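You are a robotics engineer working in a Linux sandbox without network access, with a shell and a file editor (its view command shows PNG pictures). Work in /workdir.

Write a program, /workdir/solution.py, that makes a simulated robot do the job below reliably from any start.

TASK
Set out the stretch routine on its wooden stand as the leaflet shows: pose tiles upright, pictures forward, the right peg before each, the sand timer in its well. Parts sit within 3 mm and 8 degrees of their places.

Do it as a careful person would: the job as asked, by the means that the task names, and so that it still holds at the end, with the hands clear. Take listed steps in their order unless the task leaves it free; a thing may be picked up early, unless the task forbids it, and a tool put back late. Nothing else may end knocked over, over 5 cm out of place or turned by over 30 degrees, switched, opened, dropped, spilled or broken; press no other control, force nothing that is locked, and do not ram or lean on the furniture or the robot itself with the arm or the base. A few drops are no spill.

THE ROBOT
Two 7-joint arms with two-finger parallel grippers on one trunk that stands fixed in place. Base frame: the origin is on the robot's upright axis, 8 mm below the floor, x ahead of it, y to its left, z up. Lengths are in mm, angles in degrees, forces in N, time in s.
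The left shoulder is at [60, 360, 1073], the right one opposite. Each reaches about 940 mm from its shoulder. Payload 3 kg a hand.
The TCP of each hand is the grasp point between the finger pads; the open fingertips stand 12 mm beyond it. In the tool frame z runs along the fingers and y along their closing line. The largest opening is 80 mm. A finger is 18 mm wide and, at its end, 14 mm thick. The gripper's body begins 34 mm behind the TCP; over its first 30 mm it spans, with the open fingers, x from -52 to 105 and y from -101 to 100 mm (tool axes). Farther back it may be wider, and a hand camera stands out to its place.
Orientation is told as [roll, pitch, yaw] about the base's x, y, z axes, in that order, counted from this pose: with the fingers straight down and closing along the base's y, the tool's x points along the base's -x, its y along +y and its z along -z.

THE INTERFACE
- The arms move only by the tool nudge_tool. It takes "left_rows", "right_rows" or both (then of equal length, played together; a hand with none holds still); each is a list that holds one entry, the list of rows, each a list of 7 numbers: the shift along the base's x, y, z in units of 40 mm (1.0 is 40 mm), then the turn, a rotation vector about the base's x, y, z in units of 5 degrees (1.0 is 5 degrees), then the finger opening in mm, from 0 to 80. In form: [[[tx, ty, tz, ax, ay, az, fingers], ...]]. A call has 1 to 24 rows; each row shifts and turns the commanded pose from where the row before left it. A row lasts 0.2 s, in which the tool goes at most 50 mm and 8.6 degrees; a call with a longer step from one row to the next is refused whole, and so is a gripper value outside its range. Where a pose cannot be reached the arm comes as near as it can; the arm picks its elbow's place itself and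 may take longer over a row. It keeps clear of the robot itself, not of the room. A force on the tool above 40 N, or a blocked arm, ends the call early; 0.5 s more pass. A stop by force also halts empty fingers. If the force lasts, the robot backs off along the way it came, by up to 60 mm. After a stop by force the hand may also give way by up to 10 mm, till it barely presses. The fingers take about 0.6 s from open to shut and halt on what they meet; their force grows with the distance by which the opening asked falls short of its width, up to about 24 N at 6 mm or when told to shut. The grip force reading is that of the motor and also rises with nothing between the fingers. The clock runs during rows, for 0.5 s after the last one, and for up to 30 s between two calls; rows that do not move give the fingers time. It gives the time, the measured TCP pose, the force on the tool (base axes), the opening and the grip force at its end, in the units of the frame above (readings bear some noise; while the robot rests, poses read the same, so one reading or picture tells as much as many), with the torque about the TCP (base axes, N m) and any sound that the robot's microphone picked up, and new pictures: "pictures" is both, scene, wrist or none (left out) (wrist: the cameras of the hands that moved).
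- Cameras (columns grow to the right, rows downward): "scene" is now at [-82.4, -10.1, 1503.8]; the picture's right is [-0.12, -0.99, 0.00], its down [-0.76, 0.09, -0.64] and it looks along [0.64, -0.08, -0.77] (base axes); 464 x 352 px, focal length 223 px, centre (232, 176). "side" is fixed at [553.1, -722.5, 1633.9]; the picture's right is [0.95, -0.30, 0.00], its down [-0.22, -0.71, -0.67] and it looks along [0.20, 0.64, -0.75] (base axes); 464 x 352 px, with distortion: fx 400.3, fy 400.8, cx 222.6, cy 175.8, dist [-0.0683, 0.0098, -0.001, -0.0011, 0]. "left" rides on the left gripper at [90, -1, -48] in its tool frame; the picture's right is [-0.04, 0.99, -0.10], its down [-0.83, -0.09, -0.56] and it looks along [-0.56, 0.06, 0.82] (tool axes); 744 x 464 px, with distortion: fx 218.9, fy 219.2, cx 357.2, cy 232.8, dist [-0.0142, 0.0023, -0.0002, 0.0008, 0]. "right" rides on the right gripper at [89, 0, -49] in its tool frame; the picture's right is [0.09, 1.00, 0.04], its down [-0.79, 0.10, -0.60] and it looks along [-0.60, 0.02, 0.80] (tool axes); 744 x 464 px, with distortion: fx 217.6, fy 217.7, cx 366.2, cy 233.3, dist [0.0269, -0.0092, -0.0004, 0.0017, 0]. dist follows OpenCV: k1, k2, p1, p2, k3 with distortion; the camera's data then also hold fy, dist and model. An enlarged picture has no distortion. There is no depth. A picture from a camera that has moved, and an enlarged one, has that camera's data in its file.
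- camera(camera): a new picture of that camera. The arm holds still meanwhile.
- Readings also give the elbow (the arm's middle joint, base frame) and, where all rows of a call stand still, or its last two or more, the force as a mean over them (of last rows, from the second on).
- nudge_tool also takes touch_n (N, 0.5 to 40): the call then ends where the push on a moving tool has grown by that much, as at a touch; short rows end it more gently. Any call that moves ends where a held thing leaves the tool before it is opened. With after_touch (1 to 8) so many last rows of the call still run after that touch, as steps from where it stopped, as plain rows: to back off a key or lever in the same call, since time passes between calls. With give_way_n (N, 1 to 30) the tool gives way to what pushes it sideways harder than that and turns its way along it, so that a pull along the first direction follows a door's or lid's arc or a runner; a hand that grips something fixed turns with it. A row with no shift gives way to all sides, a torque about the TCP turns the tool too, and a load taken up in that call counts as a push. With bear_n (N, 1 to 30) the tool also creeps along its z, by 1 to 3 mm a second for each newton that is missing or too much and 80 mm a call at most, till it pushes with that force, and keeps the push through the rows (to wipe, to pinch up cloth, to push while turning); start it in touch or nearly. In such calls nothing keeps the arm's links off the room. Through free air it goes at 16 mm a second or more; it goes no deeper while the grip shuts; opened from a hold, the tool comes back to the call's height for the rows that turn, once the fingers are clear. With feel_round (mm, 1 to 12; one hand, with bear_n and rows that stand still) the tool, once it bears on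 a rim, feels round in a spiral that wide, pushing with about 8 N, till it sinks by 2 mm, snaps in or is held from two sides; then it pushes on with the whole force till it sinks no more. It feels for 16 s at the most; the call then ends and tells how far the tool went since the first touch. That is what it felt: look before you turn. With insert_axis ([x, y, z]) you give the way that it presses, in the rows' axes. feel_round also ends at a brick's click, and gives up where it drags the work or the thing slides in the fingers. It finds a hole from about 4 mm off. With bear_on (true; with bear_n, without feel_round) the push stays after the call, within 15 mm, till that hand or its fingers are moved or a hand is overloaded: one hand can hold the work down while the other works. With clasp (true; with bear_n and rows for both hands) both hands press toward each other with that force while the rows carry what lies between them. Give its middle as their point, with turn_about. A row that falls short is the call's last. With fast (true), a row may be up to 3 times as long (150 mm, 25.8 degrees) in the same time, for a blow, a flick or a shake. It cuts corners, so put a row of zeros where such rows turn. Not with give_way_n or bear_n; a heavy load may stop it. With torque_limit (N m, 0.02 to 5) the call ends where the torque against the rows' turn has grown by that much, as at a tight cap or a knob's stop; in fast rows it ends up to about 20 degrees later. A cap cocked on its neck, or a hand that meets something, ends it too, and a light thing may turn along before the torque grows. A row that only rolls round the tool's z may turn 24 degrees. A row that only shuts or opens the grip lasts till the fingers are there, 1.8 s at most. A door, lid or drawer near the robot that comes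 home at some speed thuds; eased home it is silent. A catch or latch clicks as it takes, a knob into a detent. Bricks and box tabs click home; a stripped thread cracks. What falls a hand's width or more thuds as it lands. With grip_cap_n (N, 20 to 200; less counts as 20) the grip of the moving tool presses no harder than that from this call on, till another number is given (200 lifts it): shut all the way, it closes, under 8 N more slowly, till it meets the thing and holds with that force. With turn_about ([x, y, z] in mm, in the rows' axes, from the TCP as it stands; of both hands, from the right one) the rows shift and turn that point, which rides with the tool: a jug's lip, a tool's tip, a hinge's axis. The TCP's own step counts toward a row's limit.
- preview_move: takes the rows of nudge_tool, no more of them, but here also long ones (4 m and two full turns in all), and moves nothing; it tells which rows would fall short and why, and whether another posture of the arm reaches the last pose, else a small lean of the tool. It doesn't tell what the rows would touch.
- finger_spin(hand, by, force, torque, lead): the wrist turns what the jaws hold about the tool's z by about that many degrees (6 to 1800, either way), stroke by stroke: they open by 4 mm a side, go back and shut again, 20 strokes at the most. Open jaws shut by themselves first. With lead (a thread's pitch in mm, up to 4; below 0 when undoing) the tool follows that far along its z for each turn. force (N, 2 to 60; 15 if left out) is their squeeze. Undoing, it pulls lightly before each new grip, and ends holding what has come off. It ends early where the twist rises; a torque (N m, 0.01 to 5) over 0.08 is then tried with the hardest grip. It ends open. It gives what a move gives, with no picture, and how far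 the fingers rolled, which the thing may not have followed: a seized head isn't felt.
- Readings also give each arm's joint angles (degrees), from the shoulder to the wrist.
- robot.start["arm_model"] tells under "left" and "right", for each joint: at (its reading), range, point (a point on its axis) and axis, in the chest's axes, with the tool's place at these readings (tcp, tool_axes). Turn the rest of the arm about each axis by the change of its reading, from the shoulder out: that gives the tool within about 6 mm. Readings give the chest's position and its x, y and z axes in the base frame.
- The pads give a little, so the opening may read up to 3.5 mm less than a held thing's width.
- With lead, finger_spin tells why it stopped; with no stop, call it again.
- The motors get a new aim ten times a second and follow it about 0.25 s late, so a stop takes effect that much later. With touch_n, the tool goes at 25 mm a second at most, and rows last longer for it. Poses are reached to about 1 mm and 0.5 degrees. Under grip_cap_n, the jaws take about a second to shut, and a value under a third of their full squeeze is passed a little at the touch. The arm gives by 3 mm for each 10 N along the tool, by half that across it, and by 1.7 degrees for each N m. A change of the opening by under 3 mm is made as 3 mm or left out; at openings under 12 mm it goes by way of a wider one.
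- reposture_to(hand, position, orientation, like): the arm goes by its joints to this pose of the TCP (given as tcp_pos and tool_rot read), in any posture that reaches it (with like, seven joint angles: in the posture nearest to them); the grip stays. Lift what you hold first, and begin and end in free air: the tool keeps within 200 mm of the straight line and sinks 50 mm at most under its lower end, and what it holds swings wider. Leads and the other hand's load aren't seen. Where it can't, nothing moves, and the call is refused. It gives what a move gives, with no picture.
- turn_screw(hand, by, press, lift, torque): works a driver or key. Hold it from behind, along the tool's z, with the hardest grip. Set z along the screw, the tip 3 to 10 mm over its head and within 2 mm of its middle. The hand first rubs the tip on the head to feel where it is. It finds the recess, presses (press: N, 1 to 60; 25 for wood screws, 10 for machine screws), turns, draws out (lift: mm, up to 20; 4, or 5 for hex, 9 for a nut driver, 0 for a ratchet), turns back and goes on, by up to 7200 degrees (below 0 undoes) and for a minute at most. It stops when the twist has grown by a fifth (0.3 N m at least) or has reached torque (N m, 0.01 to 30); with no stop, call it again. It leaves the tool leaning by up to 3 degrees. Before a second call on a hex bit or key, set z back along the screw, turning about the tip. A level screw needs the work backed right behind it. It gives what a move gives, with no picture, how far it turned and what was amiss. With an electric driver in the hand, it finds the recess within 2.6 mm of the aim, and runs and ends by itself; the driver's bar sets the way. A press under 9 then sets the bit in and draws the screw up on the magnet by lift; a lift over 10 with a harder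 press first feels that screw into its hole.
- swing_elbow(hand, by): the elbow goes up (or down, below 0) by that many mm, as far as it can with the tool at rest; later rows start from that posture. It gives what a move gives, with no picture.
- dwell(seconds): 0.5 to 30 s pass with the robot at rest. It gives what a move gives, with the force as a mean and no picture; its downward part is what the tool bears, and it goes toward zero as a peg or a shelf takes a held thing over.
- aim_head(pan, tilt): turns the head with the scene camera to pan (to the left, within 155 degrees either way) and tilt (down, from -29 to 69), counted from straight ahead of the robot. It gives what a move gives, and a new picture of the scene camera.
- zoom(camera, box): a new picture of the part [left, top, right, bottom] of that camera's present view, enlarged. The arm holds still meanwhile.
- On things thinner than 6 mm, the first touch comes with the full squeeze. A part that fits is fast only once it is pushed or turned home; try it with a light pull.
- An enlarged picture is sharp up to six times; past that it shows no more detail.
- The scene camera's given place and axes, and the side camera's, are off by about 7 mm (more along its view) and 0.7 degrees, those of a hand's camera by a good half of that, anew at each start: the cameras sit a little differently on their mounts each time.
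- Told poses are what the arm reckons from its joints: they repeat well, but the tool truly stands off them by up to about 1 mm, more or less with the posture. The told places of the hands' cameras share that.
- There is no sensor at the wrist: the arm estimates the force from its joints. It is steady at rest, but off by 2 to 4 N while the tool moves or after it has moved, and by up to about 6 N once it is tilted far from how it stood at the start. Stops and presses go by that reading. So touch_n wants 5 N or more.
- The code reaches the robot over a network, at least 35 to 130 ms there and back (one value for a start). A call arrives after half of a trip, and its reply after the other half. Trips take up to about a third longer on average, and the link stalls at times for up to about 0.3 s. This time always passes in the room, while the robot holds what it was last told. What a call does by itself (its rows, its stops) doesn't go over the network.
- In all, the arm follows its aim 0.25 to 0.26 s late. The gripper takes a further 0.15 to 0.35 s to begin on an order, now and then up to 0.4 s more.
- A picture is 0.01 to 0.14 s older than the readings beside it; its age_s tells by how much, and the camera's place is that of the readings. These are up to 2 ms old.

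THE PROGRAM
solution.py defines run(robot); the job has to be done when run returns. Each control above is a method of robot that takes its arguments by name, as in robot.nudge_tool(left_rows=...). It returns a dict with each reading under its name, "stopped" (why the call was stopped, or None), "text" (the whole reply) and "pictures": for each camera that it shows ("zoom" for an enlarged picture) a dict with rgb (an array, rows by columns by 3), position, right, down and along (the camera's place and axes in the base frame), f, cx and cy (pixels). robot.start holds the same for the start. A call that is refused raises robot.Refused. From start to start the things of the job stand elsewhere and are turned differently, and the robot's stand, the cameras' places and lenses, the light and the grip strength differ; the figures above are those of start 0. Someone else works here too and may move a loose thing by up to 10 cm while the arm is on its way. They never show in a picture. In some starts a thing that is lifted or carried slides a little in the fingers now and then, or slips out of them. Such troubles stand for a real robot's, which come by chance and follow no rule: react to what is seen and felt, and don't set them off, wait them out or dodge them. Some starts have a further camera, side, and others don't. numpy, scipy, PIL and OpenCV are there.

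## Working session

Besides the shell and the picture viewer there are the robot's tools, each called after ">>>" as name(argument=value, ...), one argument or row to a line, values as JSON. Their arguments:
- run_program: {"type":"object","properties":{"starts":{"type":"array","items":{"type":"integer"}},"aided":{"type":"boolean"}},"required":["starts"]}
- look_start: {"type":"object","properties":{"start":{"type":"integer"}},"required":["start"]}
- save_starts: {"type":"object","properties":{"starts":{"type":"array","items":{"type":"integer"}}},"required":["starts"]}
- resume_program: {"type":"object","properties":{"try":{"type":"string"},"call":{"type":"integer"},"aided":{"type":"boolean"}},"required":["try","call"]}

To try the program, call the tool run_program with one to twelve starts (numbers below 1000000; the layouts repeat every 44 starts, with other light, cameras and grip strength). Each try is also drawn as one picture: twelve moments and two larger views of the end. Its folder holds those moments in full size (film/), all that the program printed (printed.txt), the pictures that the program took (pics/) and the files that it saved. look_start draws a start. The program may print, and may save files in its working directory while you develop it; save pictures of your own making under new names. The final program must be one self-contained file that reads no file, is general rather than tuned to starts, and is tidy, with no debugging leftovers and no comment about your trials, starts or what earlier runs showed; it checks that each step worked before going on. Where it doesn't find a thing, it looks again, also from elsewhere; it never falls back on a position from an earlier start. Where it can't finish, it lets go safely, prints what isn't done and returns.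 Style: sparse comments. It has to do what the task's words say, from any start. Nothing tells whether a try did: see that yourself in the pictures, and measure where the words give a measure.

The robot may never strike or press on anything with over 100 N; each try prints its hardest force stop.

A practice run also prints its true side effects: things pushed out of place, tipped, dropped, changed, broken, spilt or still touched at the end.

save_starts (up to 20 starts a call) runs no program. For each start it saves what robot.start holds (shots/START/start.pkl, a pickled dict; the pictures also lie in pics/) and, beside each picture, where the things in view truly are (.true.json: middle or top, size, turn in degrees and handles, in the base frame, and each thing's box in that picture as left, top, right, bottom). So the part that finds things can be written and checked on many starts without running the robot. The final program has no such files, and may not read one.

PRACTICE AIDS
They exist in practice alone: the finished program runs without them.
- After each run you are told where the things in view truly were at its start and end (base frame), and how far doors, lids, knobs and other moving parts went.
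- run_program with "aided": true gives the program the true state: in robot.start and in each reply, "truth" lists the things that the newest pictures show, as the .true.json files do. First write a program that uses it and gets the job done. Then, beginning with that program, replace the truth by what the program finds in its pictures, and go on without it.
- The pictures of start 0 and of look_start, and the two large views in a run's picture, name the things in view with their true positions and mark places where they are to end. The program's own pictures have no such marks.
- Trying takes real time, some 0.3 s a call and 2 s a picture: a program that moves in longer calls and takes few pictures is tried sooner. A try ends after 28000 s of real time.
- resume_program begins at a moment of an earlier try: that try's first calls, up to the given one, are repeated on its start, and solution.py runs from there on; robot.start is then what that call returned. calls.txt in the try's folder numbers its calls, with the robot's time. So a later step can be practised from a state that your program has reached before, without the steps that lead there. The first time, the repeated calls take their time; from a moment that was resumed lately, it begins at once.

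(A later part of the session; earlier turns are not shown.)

View /workdir/tmp/a.png

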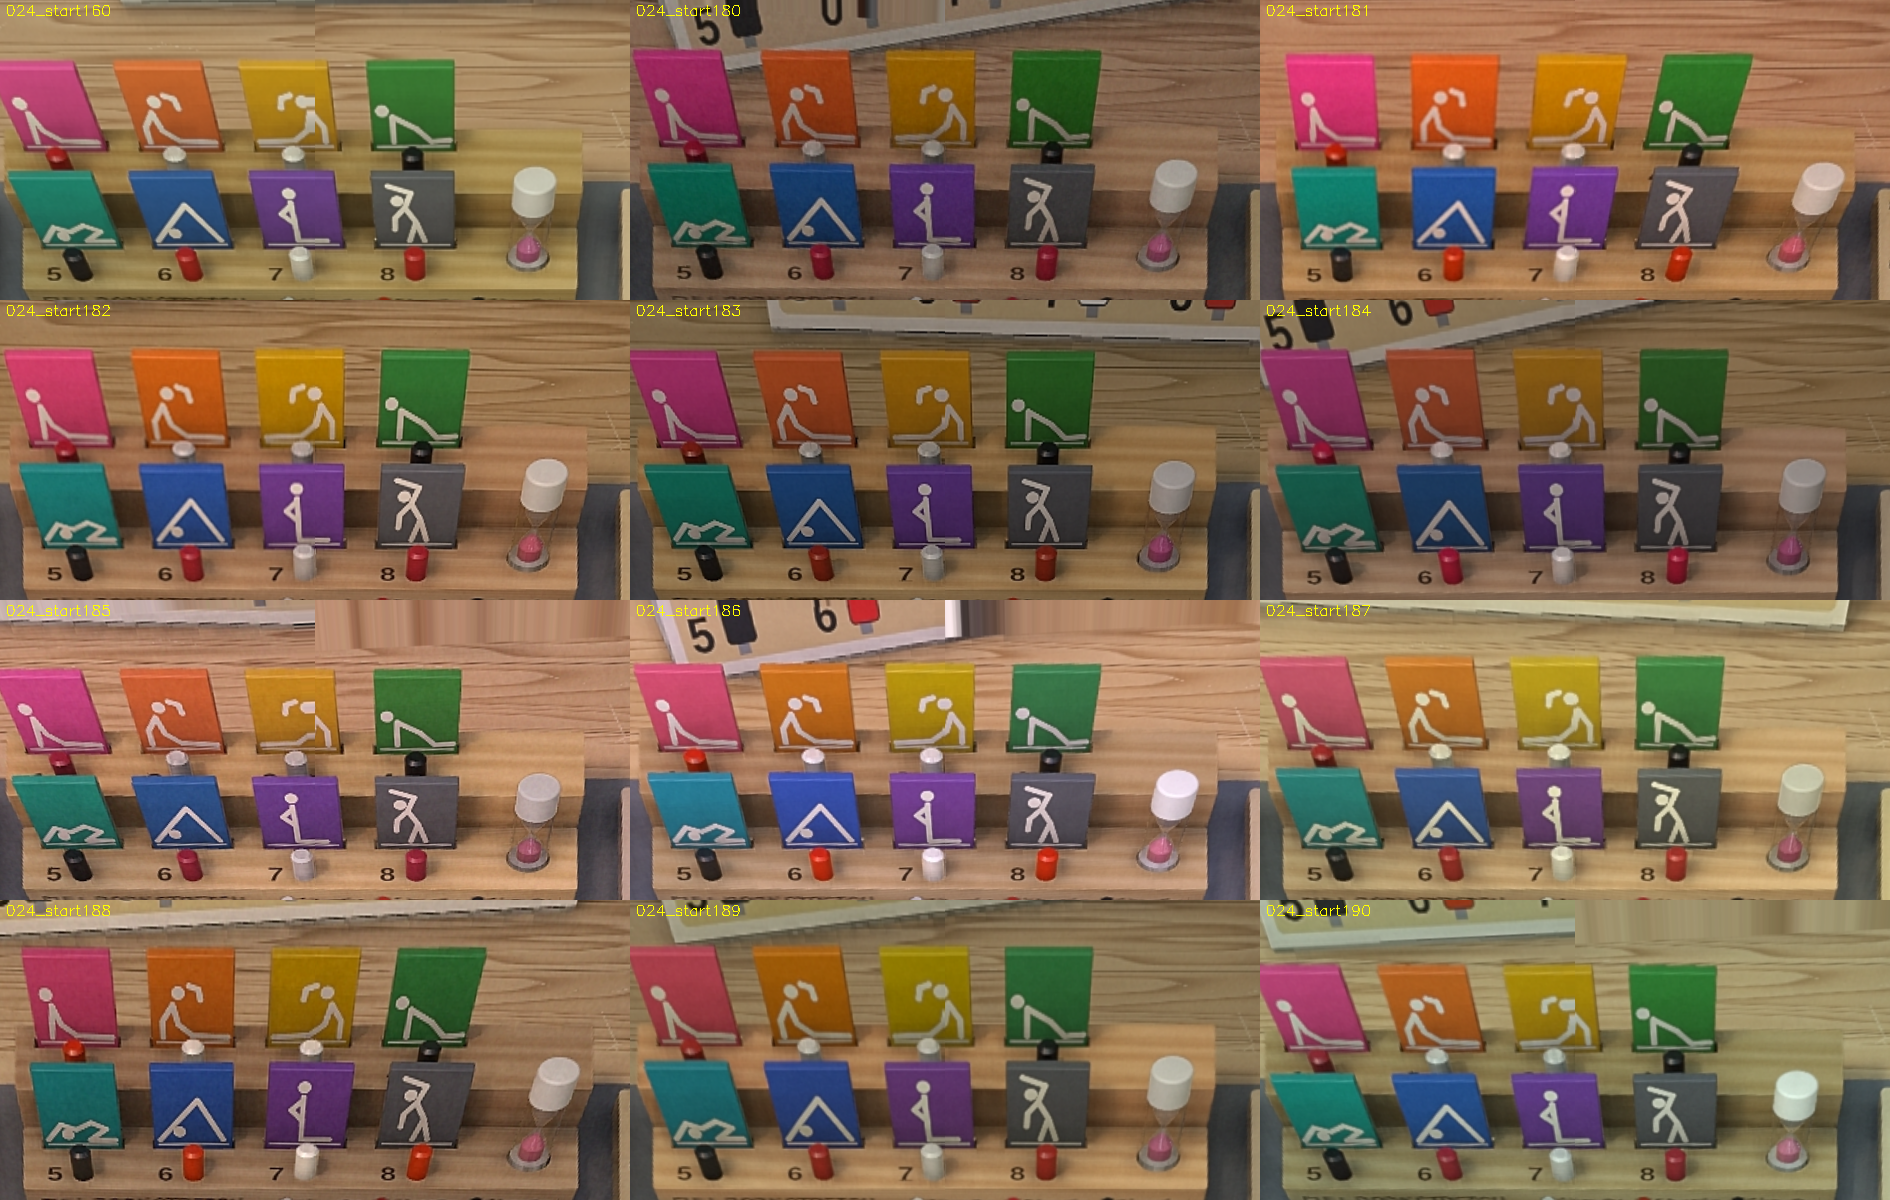

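>>> run_program(
  starts=[191,192,193,194,195,196,197,198,199,200,176,177],
)

```text
start 191: the program ran to its end; ended at 1059 s after 635 calls; force stops 0; side effects: none; picture: runs/025_start191/film.png
truly, at the start (base frame, mm): cobra pose tile middle [734.0, -196.0, 855.0], turned -84.0 degrees; left twist pose tile middle [746.0, 312.0, 855.0], turned -84.0 degrees; right twist pose tile middle [858.0, -183.0, 855.0], turned -84.0 degrees; half plank pose tile middle [622.0, 300.0, 855.0], turned -84.0 degrees; child pose tile middle [796.0, -189.0, 855.0], turned -84.0 degrees; down dog pose tile middle [808.0, 318.0, 855.0], turned -84.0 degrees; tall kneeling pose tile middle [684.0, 306.0, 855.0], turned -84.0 degrees; side bend pose tile middle [673.0, -202.0, 855.0], turned -84.0 degrees; breath peg middle [625.0, 152.0, 837.0], turned -84.0 degrees; breath peg middle [634.0, 69.0, 837.0], turned -84.0 degrees; breath peg middle [646.0, -57.0, 837.0], turned -84.0 degrees; breath peg middle [646.0, 230.0, 822.0], turned 144.0 degrees; breath peg middle [642.0, -15.0, 837.0], turned -84.0 degrees; breath peg middle [670.0, -83.0, 833.0], turned 33.0 degrees; breath peg middle [629.0, 110.0, 837.0], turned -84.0 degrees; breath peg middle [660.0, 29.0, 833.0], turned -112.0 degrees
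truly, at the end (base frame, mm): cobra pose tile middle [826.0, 212.0, 888.0], turned -84.0 degrees; left twist pose tile middle [834.0, 139.0, 888.0], turned -84.0 degrees; right twist pose tile middle [841.0, 66.0, 888.0], turned -84.0 degrees; half plank pose tile middle [849.0, -8.0, 888.0], turned -84.0 degrees; child pose tile middle [763.0, 206.0, 860.0], turned -85.0 degrees; down dog pose tile middle [771.0, 133.0, 860.0], turned -84.0 degrees; tall kneeling pose tile middle [778.0, 59.0, 860.0], turned -85.0 degrees; side bend pose tile middle [786.0, -15.0, 860.0], turned -84.0 degrees; breath peg middle [794.0, 209.0, 871.0], turned -98.0 degrees; breath peg middle [802.0, 135.0, 871.0], turned -83.0 degrees; breath peg middle [746.0, 55.0, 843.0], turned -69.0 degrees; breath peg middle [731.0, 203.0, 843.0], turned -21.0 degrees; breath peg middle [817.0, -11.0, 871.0], turned -85.0 degrees; breath peg middle [753.0, -18.0, 843.0], turned 45.0 degrees; breath peg middle [810.0, 63.0, 871.0], turned -61.0 degrees; breath peg middle [738.0, 129.0, 843.0], turned -104.0 degrees
the black peg has slipped out of the fingers
real 1330 in calls 935 cpu 174

start 192: the program ran to its end; ended at 871 s after 513 calls; force stops 0; side effects: none; picture: runs/025_start192/film.png
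truly, at the start (base frame, mm): cobra pose tile middle [715.0, 138.0, 856.0], turned 86.0 degrees; left twist pose tile middle [777.0, 133.0, 856.0], turned -94.0 degrees; right twist pose tile middle [555.0, -356.0, 856.0], turned 86.0 degrees; half plank pose tile middle [679.0, -365.0, 856.0], turned -94.0 degrees; child pose tile middle [653.0, 142.0, 856.0], turned 84.0 degrees; down dog pose tile middle [741.0, -370.0, 856.0], turned 86.0 degrees; tall kneeling pose tile middle [592.0, 147.0, 856.0], turned 86.0 degrees; side bend pose tile middle [617.0, -361.0, 856.0], turned 86.0 degrees; breath peg middle [569.0, 1.0, 838.0], turned 62.0 degrees; breath peg middle [563.0, -83.0, 838.0], turned -94.0 degrees; breath peg middle [554.0, -209.0, 838.0], turned -94.0 degrees; breath peg middle [603.0, 77.0, 834.0], turned 145.0 degrees; breath peg middle [557.0, -167.0, 838.0], turned -94.0 degrees; breath peg middle [568.0, -303.0, 834.0], turned -91.0 degrees; breath peg middle [566.0, -41.0, 838.0], turned -26.0 degrees; breath peg middle [560.0, -125.0, 838.0], turned 111.0 degrees
truly, at the end (base frame, mm): cobra pose tile middle [778.0, 26.0, 889.0], turned -94.0 degrees; left twist pose tile middle [773.0, -48.0, 889.0], turned -94.0 degrees; right twist pose tile middle [768.0, -121.0, 889.0], turned -94.0 degrees; half plank pose tile middle [763.0, -195.0, 889.0], turned -94.0 degrees; child pose tile middle [714.0, 30.0, 861.0], turned -94.0 degrees; down dog pose tile middle [709.0, -43.0, 861.0], turned -94.0 degrees; tall kneeling pose tile middle [703.0, -118.0, 861.0], turned -94.0 degrees; side bend pose tile middle [699.0, -191.0, 861.0], turned -95.0 degrees; breath peg middle [746.0, 28.0, 872.0], turned 61.0 degrees; breath peg middle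 [672.0, -115.0, 844.0], turned -110.0 degrees; breath peg middle [736.0, -120.0, 872.0], turned -95.0 degrees; breath peg middle [731.0, -193.0, 872.0], turned 133.0 degrees; breath peg middle [683.0, 33.0, 844.0], turned -93.0 degrees; breath peg middle [667.0, -188.0, 844.0], turned 165.0 degrees; breath peg middle [741.0, -46.0, 872.0], turned -26.0 degrees; breath peg middle [678.0, -41.0, 844.0], turned 114.0 degrees
real 1112 in calls 765 cpu 102

start 193: the program ran to its end; ended at 917 s after 566 calls; force stops 0; side effects: none; picture: runs/025_start193/film.png
truly, at the start (base frame, mm): cobra pose tile middle [709.0, -153.0, 842.0], turned -85.0 degrees; left twist pose tile middle [731.0, 355.0, 842.0], turned -85.0 degrees; right twist pose tile middle [833.0, -143.0, 842.0], turned -85.0 degrees; half plank pose tile middle [608.0, 345.0, 842.0], turned -85.0 degrees; child pose tile middle [771.0, -148.0, 842.0], turned -85.0 degrees; down dog pose tile middle [793.0, 360.0, 842.0], turned -85.0 degrees; tall kneeling pose tile middle [669.0, 350.0, 842.0], turned -85.0 degrees; side bend pose tile middle [647.0, -158.0, 842.0], turned -85.0 degrees; breath peg middle [607.0, 197.0, 824.0], turned -85.0 degrees; breath peg middle [614.0, 114.0, 824.0], turned -85.0 degrees; breath peg middle [624.0, -12.0, 824.0], turned -85.0 degrees; breath peg middle [604.0, 239.0, 824.0], turned -85.0 degrees; breath peg middle [621.0, 30.0, 824.0], turned -85.0 degrees; breath peg middle [668.0, -96.0, 820.0], turned 68.0 degrees; breath peg middle [611.0, 156.0, 824.0], turned -85.0 degrees; breath peg middle [617.0, 72.0, 824.0], turned -85.0 degrees
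truly, at the end (base frame, mm): cobra pose tile middle [811.0, 253.0, 875.0], turned -85.0 degrees; left twist pose tile middle [816.0, 180.0, 875.0], turned -85.0 degrees; right twist pose tile middle [822.0, 106.0, 875.0], turned -85.0 degrees; half plank pose tile middle [829.0, 33.0, 875.0], turned -85.0 degrees; child pose tile middle [747.0, 248.0, 847.0], turned -85.0 degrees; down dog pose tile middle [752.0, 175.0, 847.0], turned -85.0 degrees; tall kneeling pose tile middle [758.0, 102.0, 847.0], turned -85.0 degrees; side bend pose tile middle [765.0, 27.0, 847.0], turned -85.0 degrees; breath peg middle [720.0, 173.0, 830.0], turned -85.0 degrees; breath peg middle [790.0, 103.0, 858.0], turned -100.0 degrees; breath peg middle [784.0, 178.0, 858.0], turned -85.0 degrees; breath peg middle [714.0, 246.0, 830.0], turned -115.0 degrees; breath peg middle [797.0, 30.0, 858.0], turned -84.0 degrees; breath peg middle [733.0, 25.0, 830.0], turned 64.0 degrees; breath peg middle [726.0, 99.0, 830.0], turned -86.0 degrees; breath peg middle [778.0, 251.0, 858.0], turned -87.0 degrees
the red peg has slipped out of the fingers
real 1231 in calls 803 cpu 164

start 194: the program ran to its end; ended at 1386 s after 845 calls; force stops 0; side effects: none; picture: runs/025_start194/film.png
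truly, at the start (base frame, mm): cobra pose tile middle [820.0, -184.0, 846.0], turned 96.0 degrees; left twist pose tile middle [943.0, -171.0, 846.0], turned 96.0 degrees; right twist pose tile middle [704.0, 310.0, 846.0], turned 96.0 degrees; half plank pose tile middle [758.0, -191.0, 846.0], turned 96.0 degrees; child pose tile middle [765.0, 317.0, 846.0], turned -84.0 degrees; down dog pose tile middle [889.0, 330.0, 846.0], turned 96.0 degrees; tall kneeling pose tile middle [827.0, 324.0, 846.0], turned -84.0 degrees; side bend pose tile middle [881.0, -177.0, 846.0], turned 96.0 degrees; breath peg middle [703.0, 205.0, 828.0], turned 2.0 degrees; breath peg middle [717.0, 79.0, 828.0], turned 58.0 degrees; breath peg middle [708.0, 163.0, 828.0], turned -153.0 degrees; breath peg middle [730.0, -46.0, 828.0], turned -66.0 degrees; breath peg middle [721.0, 38.0, 828.0], turned -122.0 degrees; breath peg middle [766.0, -119.0, 814.0], turned -129.0 degrees; breath peg middle [726.0, -4.0, 828.0], turned 28.0 degrees; breath peg middle [712.0, 121.0, 828.0], turned -149.0 degrees
truly, at the end (base frame, mm): cobra pose tile middle [908.0, 225.0, 879.0], turned -84.0 degrees; left twist pose tile middle [916.0, 151.0, 879.0], turned -84.0 degrees; right twist pose tile middle [924.0, 78.0, 879.0], turned -84.0 degrees; half plank pose tile middle [931.0, 4.0, 879.0], turned -84.0 degrees; child pose tile middle [845.0, 217.0, 851.0], turned -83.0 degrees; down dog pose tile middle [853.0, 144.0, 851.0], turned -83.0 degrees; tall kneeling pose tile middle [860.0, 71.0, 851.0], turned -84.0 degrees; side bend pose tile middle [868.0, -3.0, 851.0], turned -84.0 degrees; breath peg middle [820.0, 141.0, 834.0], turned -44.0 degrees; breath peg middle [892.0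, 74.0, 862.0], turned 56.0 degrees; breath peg middle [828.0, 68.0, 834.0], turned -156.0 degrees; breath peg middle [813.0, 214.0, 834.0], turned -68.0 degrees; breath peg middle [899.0, 0.0, 862.0], turned -104.0 degrees; breath peg middle [836.0, -6.0, 834.0], turned -7.0 degrees; breath peg middle [884.0, 147.0, 862.0], turned 28.0 degrees; breath peg middle [876.0, 221.0, 862.0], turned -155.0 degrees
real 1666 in calls 1296 cpu 137

start 195: the program ran to its end; ended at 881 s after 529 calls; force stops 0; side effects: none; picture: runs/025_start195/film.png
truly, at the start (base frame, mm): cobra pose tile middle [632.0, -269.0, 846.0], turned -89.0 degrees; left twist pose tile middle [687.0, 236.0, 846.0], turned -89.0 degrees; right twist pose tile middle [756.0, -267.0, 846.0], turned -89.0 degrees; half plank pose tile middle [563.0, 234.0, 846.0], turned -89.0 degrees; child pose tile middle [694.0, -268.0, 846.0], turned -89.0 degrees; down dog pose tile middle [749.0, 237.0, 846.0], turned -89.0 degrees; tall kneeling pose tile middle [625.0, 235.0, 846.0], turned -89.0 degrees; side bend pose tile middle [570.0, -270.0, 846.0], turned -89.0 degrees; breath peg middle [553.0, 87.0, 828.0], turned -89.0 degrees; breath peg middle [554.0, 3.0, 828.0], turned -89.0 degrees; breath peg middle [556.0, -123.0, 828.0], turned -89.0 degrees; breath peg middle [571.0, 160.0, 824.0], turned 81.0 degrees; breath peg middle [556.0, -81.0, 828.0], turned -89.0 degrees; breath peg middle [567.0, -198.0, 824.0], turned -24.0 degrees; breath peg middle [554.0, 45.0, 828.0], turned -89.0 degrees; breath peg middle [555.0, -39.0, 828.0], turned -89.0 degrees
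truly, at the end (base frame, mm): cobra pose tile middle [760.0, 130.0, 879.0], turned -89.0 degrees; left twist pose tile middle [761.0, 56.0, 879.0], turned -89.0 degrees; right twist pose tile middle [762.0, -18.0, 879.0], turned -89.0 degrees; half plank pose tile middle [763.0, -92.0, 879.0], turned -90.0 degrees; child pose tile middle [696.0, 128.0, 851.0], turned -89.0 degrees; down dog pose tile middle [696.0, 55.0, 851.0], turned -89.0 degrees; tall kneeling pose tile middle [697.0, -19.0, 851.0], turned -89.0 degrees; side bend pose tile middle [698.0, -93.0, 851.0], turned -89.0 degrees; breath peg middle [664.0, 55.0, 834.0], turned -92.0 degrees; breath peg middle [666.0, -19.0, 834.0], turned -90.0 degrees; breath peg middle [729.0, -18.0, 862.0], turned -90.0 degrees; breath peg middle [664.0, 128.0, 834.0], turned 74.0 degrees; breath peg middle [730.0, -93.0, 862.0], turned -92.0 degrees; breath peg middle [667.0, -94.0, 834.0], turned -66.0 degrees; breath peg middle [729.0, 56.0, 862.0], turned -76.0 degrees; breath peg middle [727.0, 129.0, 862.0], turned -88.0 degrees
the orange tile has slipped out of the fingers
real 1097 in calls 738 cpu 137

start 196: the program ran to its end; ended at 1004 s after 578 calls; force stops 0; side effects: none; picture: runs/025_start196/film.png
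truly, at the start (base frame, mm): cobra pose tile middle [618.0, -269.0, 843.0], turned -91.0 degrees; left twist pose tile middle [689.0, 234.0, 843.0], turned -91.0 degrees; right twist pose tile middle [742.0, -271.0, 843.0], turned -91.0 degrees; half plank pose tile middle [565.0, 236.0, 843.0], turned -91.0 degrees; child pose tile middle [680.0, -270.0, 843.0], turned -91.0 degrees; down dog pose tile middle [751.0, 233.0, 843.0], turned -91.0 degrees; tall kneeling pose tile middle [627.0, 235.0, 843.0], turned -91.0 degrees; side bend pose tile middle [556.0, -268.0, 843.0], turned -91.0 degrees; breath peg middle [550.0, 89.0, 825.0], turned -91.0 degrees; breath peg middle [569.0, 2.0, 821.0], turned 21.0 degrees; breath peg middle [547.0, -121.0, 825.0], turned -91.0 degrees; breath peg middle [557.0, 157.0, 821.0], turned 164.0 degrees; breath peg middle [547.0, -79.0, 825.0], turned -91.0 degrees; breath peg middle [546.0, -163.0, 825.0], turned -91.0 degrees; breath peg middle [571.0, 44.0, 821.0], turned 141.0 degrees; breath peg middle [548.0, -37.0, 825.0], turned -91.0 degrees
truly, at the end (base frame, mm): cobra pose tile middle [758.0, 125.0, 876.0], turned -91.0 degrees; left twist pose tile middle [757.0, 52.0, 876.0], turned -90.0 degrees; right twist pose tile middle [755.0, -22.0, 876.0], turned -91.0 degrees; half plank pose tile middle [754.0, -96.0, 876.0], turned -91.0 degrees; child pose tile middle [694.0, 127.0, 848.0], turned -91.0 degrees; down dog pose tile middle [692.0, 53.0, 848.0], turned -91.0 degrees; tall kneeling pose tile middle [691.0, -21.0, 848.0], turned -91.0 degrees; side bend pose tile middle [690.0, -95.0, 848.0], turned -90.0 degrees; breath peg middle [726.0, 126.0, 859.0], turned -103.0 degrees; breath peg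 middle [660.0, -21.0, 831.0], turned 18.0 degrees; breath peg middle [725.0, 52.0, 859.0], turned -90.0 degrees; breath peg middle [662.0, 127.0, 831.0], turned -166.0 degrees; breath peg middle [722.0, -96.0, 859.0], turned -91.0 degrees; breath peg middle [658.0, -94.0, 831.0], turned -78.0 degrees; breath peg middle [724.0, -22.0, 859.0], turned 137.0 degrees; breath peg middle [661.0, 54.0, 831.0], turned -88.0 degrees
the green tile has slipped out of the fingers
the black peg has slipped out of the fingers
real 1254 in calls 838 cpu 153

start 197: the program ran to its end; ended at 784 s after 499 calls; force stops 0; side effects: none; picture: runs/025_start197/film.png
truly, at the start (base frame, mm): cobra pose tile middle [665.0, -352.0, 853.0], turned -93.0 degrees; left twist pose tile middle [750.0, 148.0, 853.0], turned -93.0 degrees; right twist pose tile middle [789.0, -358.0, 853.0], turned -93.0 degrees; half plank pose tile middle [626.0, 154.0, 853.0], turned -93.0 degrees; child pose tile middle [727.0, -355.0, 853.0], turned -93.0 degrees; down dog pose tile middle [812.0, 146.0, 853.0], turned -93.0 degrees; tall kneeling pose tile middle [688.0, 151.0, 853.0], turned -93.0 degrees; side bend pose tile middle [603.0, -349.0, 853.0], turned -93.0 degrees; breath peg middle [608.0, 8.0, 835.0], turned -93.0 degrees; breath peg middle [604.0, -76.0, 835.0], turned -93.0 degrees; breath peg middle [598.0, -202.0, 835.0], turned -93.0 degrees; breath peg middle [602.0, 72.0, 835.0], turned -129.0 degrees; breath peg middle [600.0, -160.0, 835.0], turned -93.0 degrees; breath peg middle [596.0, -244.0, 835.0], turned -93.0 degrees; breath peg middle [606.0, -34.0, 835.0], turned -93.0 degrees; breath peg middle [602.0, -118.0, 835.0], turned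 -93.0 degrees
truly, at the end (base frame, mm): cobra pose tile middle [816.0, 38.0, 886.0], turned -93.0 degrees; left twist pose tile middle [813.0, -35.0, 886.0], turned -93.0 degrees; right twist pose tile middle [810.0, -110.0, 886.0], turned -93.0 degrees; half plank pose tile middle [806.0, -184.0, 886.0], turned -93.0 degrees; child pose tile middle [752.0, 42.0, 858.0], turned -92.0 degrees; down dog pose tile middle [749.0, -33.0, 858.0], turned -93.0 degrees; tall kneeling pose tile middle [746.0, -106.0, 858.0], turned -93.0 degrees; side bend pose tile middle [742.0, -181.0, 858.0], turned -93.0 degrees; breath peg middle [784.0, 40.0, 869.0], turned -93.0 degrees; breath peg middle [781.0, -34.0, 869.0], turned -93.0 degrees; breath peg middle [777.0, -108.0, 869.0], turned -92.0 degrees; breath peg middle [774.0, -182.0, 869.0], turned -133.0 degrees; breath peg middle [720.0, 43.0, 841.0], turned -92.0 degrees; breath peg middle [710.0, -179.0, 841.0], turned -63.0 degrees; breath peg middle [713.0, -105.0, 841.0], turned -92.0 degrees; breath peg middle [717.0, -31.0, 841.0], turned -93.0 degrees
truly, parts that move: middle bench drawer slides from 0 (shut) to 360 (open) mm: 0 at the start, 0 to 0 on the way, 0 at the end
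real 896 in calls 664 cpu 72

start 198: the program ran to its end; ended at 780 s after 490 calls; force stops 0; side effects: none; picture: runs/025_start198/film.png
truly, at the start (base frame, mm): cobra pose tile middle [651.0, -154.0, 845.0], turned -87.0 degrees; left twist pose tile middle [687.0, 353.0, 845.0], turned -87.0 degrees; right twist pose tile middle [775.0, -147.0, 845.0], turned -87.0 degrees; half plank pose tile middle [564.0, 347.0, 845.0], turned -87.0 degrees; child pose tile middle [713.0, -150.0, 845.0], turned -87.0 degrees; down dog pose tile middle [749.0, 356.0, 845.0], turned -87.0 degrees; tall kneeling pose tile middle [625.0, 350.0, 845.0], turned -87.0 degrees; side bend pose tile middle [589.0, -157.0, 845.0], turned -87.0 degrees; breath peg middle [559.0, 199.0, 827.0], turned -87.0 degrees; breath peg middle [563.0, 115.0, 827.0], turned -87.0 degrees; breath peg middle [570.0, -11.0, 827.0], turned -87.0 degrees; breath peg middle [557.0, 241.0, 827.0], turned -87.0 degrees; breath peg middle [568.0, 31.0, 827.0], turned -87.0 degrees; breath peg middle [558.0, -125.0, 823.0], turned 130.0 degrees; breath peg middle [561.0, 157.0, 827.0], turned -87.0 degrees; breath peg middle [565.0, 73.0, 827.0], turned -87.0 degrees
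truly, at the end (base frame, mm): cobra pose tile middle [764.0, 249.0, 878.0], turned -87.0 degrees; left twist pose tile middle [768.0, 176.0, 878.0], turned -87.0 degrees; right twist pose tile middle [771.0, 102.0, 878.0], turned -87.0 degrees; half plank pose tile middle [775.0, 29.0, 878.0], turned -87.0 degrees; child pose tile middle [700.0, 247.0, 850.0], turned -87.0 degrees; down dog pose tile middle [704.0, 173.0, 850.0], turned -87.0 degrees; tall kneeling pose tile middle [708.0, 99.0, 850.0], turned -87.0 degrees; side bend pose tile middle [711.0, 25.0, 850.0], turned -87.0 degrees; breath peg middle [671.0, 171.0, 833.0], turned -86.0 degrees; breath peg middle [739.0, 100.0, 861.0], turned -87.0 degrees; breath peg middle [735.0, 175.0, 861.0], turned -86.0 degrees; breath peg middle [668.0, 245.0, 833.0], turned -88.0 degrees; breath peg middle [743.0, 27.0, 861.0], turned -86.0 degrees; breath peg middle [732.0, 248.0, 861.0], turned 135.0 degrees; breath peg middle [676.0, 97.0, 833.0], turned -88.0 degrees; breath peg middle [679.0, 23.0, 833.0], turned -88.0 degrees
real 904 in calls 686 cpu 72

start 199: the program ran to its end; ended at 1063 s after 627 calls; force stops 0; side effects: none; picture: runs/025_start199/film.png
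truly, at the start (base frame, mm): cobra pose tile middle [763.0, 267.0, 850.0], turned -84.0 degrees; left twist pose tile middle [824.0, 273.0, 850.0], turned -84.0 degrees; right twist pose tile middle [615.0, 257.0, 847.0], turned 94.0 degrees; half plank pose tile middle [815.0, -234.0, 850.0], turned 96.0 degrees; child pose tile middle [753.0, -241.0, 850.0], turned -84.0 degrees; down dog pose tile middle [877.0, -228.0, 850.0], turned -84.0 degrees; tall kneeling pose tile middle [692.0, -247.0, 850.0], turned 96.0 degrees; side bend pose tile middle [701.0, 261.0, 850.0], turned 96.0 degrees; breath peg middle [651.0, 23.0, 832.0], turned -13.0 degrees; breath peg middle [643.0, 107.0, 832.0], turned 4.0 degrees; breath peg middle [647.0, 65.0, 832.0], turned -33.0 degrees; breath peg middle [664.0, -102.0, 832.0], turned 112.0 degrees; breath peg middle [660.0, -60.0, 832.0], turned 162.0 degrees; breath peg middle [638.0, 149.0, 832.0], turned 22.0 degrees; breath peg middle [686.0, -140.0, 832.0], turned -162.0 degrees; breath peg middle [656.0, -19.0, 832.0], turned -144.0 degrees
truly, at the end (base frame, mm): cobra pose tile middle [844.0, 168.0, 883.0], turned -84.0 degrees; left twist pose tile middle [852.0, 94.0, 883.0], turned -85.0 degrees; right twist pose tile middle [860.0, 21.0, 883.0], turned -84.0 degrees; half plank pose tile middle [867.0, -53.0, 883.0], turned -84.0 degrees; child pose tile middle [781.0, 162.0, 855.0], turned -84.0 degrees; down dog pose tile middle [789.0, 88.0, 855.0], turned -85.0 degrees; tall kneeling pose tile middle [796.0, 15.0, 855.0], turned -85.0 degrees; side bend pose tile middle [803.0, -59.0, 855.0], turned -84.0 degrees; breath peg middle [813.0, 165.0, 866.0], turned -11.0 degrees; breath peg middle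 [828.0, 18.0, 866.0], turned 4.0 degrees; breath peg middle [821.0, 92.0, 866.0], turned -33.0 degrees; breath peg middle [749.0, 158.0, 838.0], turned 115.0 degrees; breath peg middle [836.0, -56.0, 866.0], turned 179.0 degrees; breath peg middle [772.0, -63.0, 838.0], turned 36.0 degrees; breath peg middle [764.0, 11.0, 838.0], turned -173.0 degrees; breath peg middle [756.0, 85.0, 838.0], turned -140.0 degrees
the white peg does not seem to be where it was
real 1401 in calls 965 cpu 173

start 200: the program ran to its end; ended at 1084 s after 640 calls; force stops 0; side effects: none; picture: runs/025_start200/film.png
truly, at the start (base frame, mm): cobra pose tile middle [886.0, 83.0, 842.0], turned 83.0 degrees; left twist pose tile middle [644.0, -397.0, 842.0], turned -97.0 degrees; right twist pose tile middle [829.0, -418.0, 842.0], turned 83.0 degrees; half plank pose tile middle [824.0, 90.0, 842.0], turned -97.0 degrees; child pose tile middle [706.0, -404.0, 842.0], turned 83.0 degrees; down dog pose tile middle [767.0, -411.0, 842.0], turned 83.0 degrees; tall kneeling pose tile middle [701.0, 104.0, 842.0], turned 83.0 degrees; side bend pose tile middle [763.0, 97.0, 842.0], turned 83.0 degrees; breath peg middle [663.0, -124.0, 824.0], turned -125.0 degrees; breath peg middle [673.0, -41.0, 824.0], turned -26.0 degrees; breath peg middle [649.0, -250.0, 824.0], turned -97.0 degrees; breath peg middle [709.0, 29.0, 820.0], turned 97.0 degrees; breath peg middle [654.0, -208.0, 824.0], turned 118.0 degrees; breath peg middle [644.0, -291.0, 824.0], turned 161.0 degrees; breath peg middle [668.0, -83.0, 824.0], turned -32.0 degrees; breath peg middle [658.0, -166.0, 824.0], turned 119.0 degrees
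truly, at the end (base frame, mm): cobra pose tile middle [883.0, -24.0, 875.0], turned -96.0 degrees; left twist pose tile middle [875.0, -99.0, 875.0], turned -97.0 degrees; right twist pose tile middle [866.0, -172.0, 875.0], turned -97.0 degrees; half plank pose tile middle [858.0, -245.0, 875.0], turned -97.0 degrees; child pose tile middle [820.0, -18.0, 847.0], turned -97.0 degrees; down dog pose tile middle [812.0, -91.0, 847.0], turned -97.0 degrees; tall kneeling pose tile middle [803.0, -164.0, 847.0], turned -97.0 degrees; side bend pose tile middle [794.0, -238.0, 847.0], turned -97.0 degrees; breath peg middle [779.0, -87.0, 830.0], turned -138.0 degrees; breath peg middle [835.0, -168.0, 858.0], turned -11.0 degrees; breath peg middle [771.0, -160.0, 830.0], turned -68.0 degrees; breath peg middle [826.0, -241.0, 858.0], turned 84.0 degrees; breath peg middle [788.0, -14.0, 830.0], turned 120.0 degrees; breath peg middle [762.0, -234.0, 830.0], turned 175.0 degrees; breath peg middle [843.0, -94.0, 858.0], turned -32.0 degrees; breath peg middle [852.0, -21.0, 858.0], turned 135.0 degrees
the white peg does not seem to be where it was
real 1377 in calls 1026 cpu 135

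start 176: the program ran to its end; ended at 1182 s after 680 calls; force stops 0; side effects: none; picture: runs/025_start176/film.png
truly, at the start (base frame, mm): cobra pose tile middle [714.0, 132.0, 849.0], turned -96.0 degrees; left twist pose tile middle [838.0, 119.0, 849.0], turned 84.0 degrees; right twist pose tile middle [776.0, 126.0, 849.0], turned 84.0 degrees; half plank pose tile middle [722.0, -375.0, 849.0], turned 84.0 degrees; child pose tile middle [784.0, -382.0, 849.0], turned 84.0 degrees; down dog pose tile middle [574.0, -362.0, 846.0], turned 91.0 degrees; tall kneeling pose tile middle [661.0, -369.0, 849.0], turned -96.0 degrees; side bend pose tile middle [653.0, 139.0, 849.0], turned 85.0 degrees; breath peg middle [625.0, -6.0, 831.0], turned -96.0 degrees; breath peg middle [616.0, -89.0, 831.0], turned -96.0 degrees; breath peg middle [603.0, -215.0, 831.0], turned -96.0 degrees; breath peg middle [669.0, 56.0, 817.0], turned 119.0 degrees; breath peg middle [607.0, -173.0, 831.0], turned 174.0 degrees; breath peg middle [616.0, -305.0, 827.0], turned 172.0 degrees; breath peg middle [621.0, -48.0, 831.0], turned -96.0 degrees; breath peg middle [612.0, -131.0, 831.0], turned 99.0 degrees
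truly, at the end (base frame, mm): cobra pose tile middle [835.0, 11.0, 882.0], turned -96.0 degrees; left twist pose tile middle [827.0, -62.0, 882.0], turned -96.0 degrees; right twist pose tile middle [820.0, -135.0, 882.0], turned -97.0 degrees; half plank pose tile middle [811.0, -209.0, 882.0], turned -96.0 degrees; child pose tile middle [771.0, 18.0, 854.0], turned -96.0 degrees; down dog pose tile middle [764.0, -54.0, 854.0], turned -96.0 degrees; tall kneeling pose tile middle [756.0, -129.0, 854.0], turned -96.0 degrees; side bend pose tile middle [748.0, -202.0, 854.0], turned -96.0 degrees; breath peg middle [803.0, 15.0, 865.0], turned -98.0 degrees; breath peg middle [795.0, -59.0, 865.0], turned -97.0 degrees; breath peg middle [724.0, -125.0, 837.0], turned -97.0 degrees; breath peg middle [739.0, 22.0, 837.0], turned -21.0 degrees; breath peg middle [780.0, -206.0, 865.0], turned -172.0 degrees; breath peg middle [716.0, -198.0, 837.0], turned 88.0 degrees; breath peg middle [787.0, -132.0, 865.0], turned -93.0 degrees; breath peg middle [732.0, -51.0, 837.0], turned 96.0 degrees
the teal tile has slipped out of the fingers
the purple tile has slipped out of the fingers
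real 1642 in calls 1016 cpu 302

start 177: the program ran to its end; ended at 1342 s after 751 calls; force stops 0; side effects: none; picture: runs/025_start177/film.png
truly, at the start (base frame, mm): cobra pose tile middle [552.0, -268.0, 852.0], turned -96.0 degrees; left twist pose tile middle [786.0, 216.0, 852.0], turned 83.0 degrees; right twist pose tile middle [601.0, 234.0, 852.0], turned 86.0 degrees; half plank pose tile middle [663.0, 228.0, 852.0], turned -96.0 degrees; child pose tile middle [676.0, -280.0, 852.0], turned 84.0 degrees; down dog pose tile middle [614.0, -274.0, 852.0], turned 84.0 degrees; tall kneeling pose tile middle [724.0, 222.0, 852.0], turned -96.0 degrees; side bend pose tile middle [737.0, -286.0, 852.0], turned 84.0 degrees; breath peg middle [537.0, 117.0, 814.0], turned -81.0 degrees; breath peg middle [567.0, 5.0, 834.0], turned -132.0 degrees; breath peg middle [558.0, -78.0, 834.0], turned 0.0 degrees; breath peg middle [562.0, 160.0, 830.0], turned -83.0 degrees; breath peg middle [550.0, -162.0, 834.0], turned 57.0 degrees; breath peg middle [554.0, -120.0, 834.0], turned -110.0 degrees; breath peg middle [571.0, 47.0, 834.0], turned -164.0 degrees; breath peg middle [563.0, -36.0, 834.0], turned 105.0 degrees
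truly, at the end (base frame, mm): cobra pose tile middle [785.0, 108.0, 885.0], turned -96.0 degrees; left twist pose tile middle [778.0, 35.0, 885.0], turned -95.0 degrees; right twist pose tile middle [770.0, -39.0, 885.0], turned -96.0 degrees; half plank pose tile middle [763.0, -113.0, 885.0], turned -96.0 degrees; child pose tile middle [721.0, 114.0, 857.0], turned -96.0 degrees; down dog pose tile middle [714.0, 41.0, 857.0], turned -96.0 degrees; tall kneeling pose tile middle [707.0, -32.0, 857.0], turned -96.0 degrees; side bend pose tile middle [700.0, -107.0, 857.0], turned -95.0 degrees; breath peg middle [667.0, -103.0, 840.0], turned 69.0 degrees; breath peg middle [738.0, -35.0, 868.0], turned -143.0 degrees; breath peg middle [746.0, 38.0, 868.0], turned -2.0 degrees; breath peg middle [731.0, -109.0, 868.0], turned -82.0 degrees; breath peg middle [689.0, 118.0, 840.0], turned 70.0 degrees; breath peg middle [682.0, 44.0, 840.0], turned -91.0 degrees; breath peg middle [675.0, -29.0, 840.0], turned -164.0 degrees; breath peg middle [752.0, 112.0, 868.0], turned 104.0 degrees
the yellow tile has slipped out of the fingers
the white sand timer does not seem to be where it was
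the red peg has slipped out of the fingers
real 1681 in calls 1134 cpu 267
```

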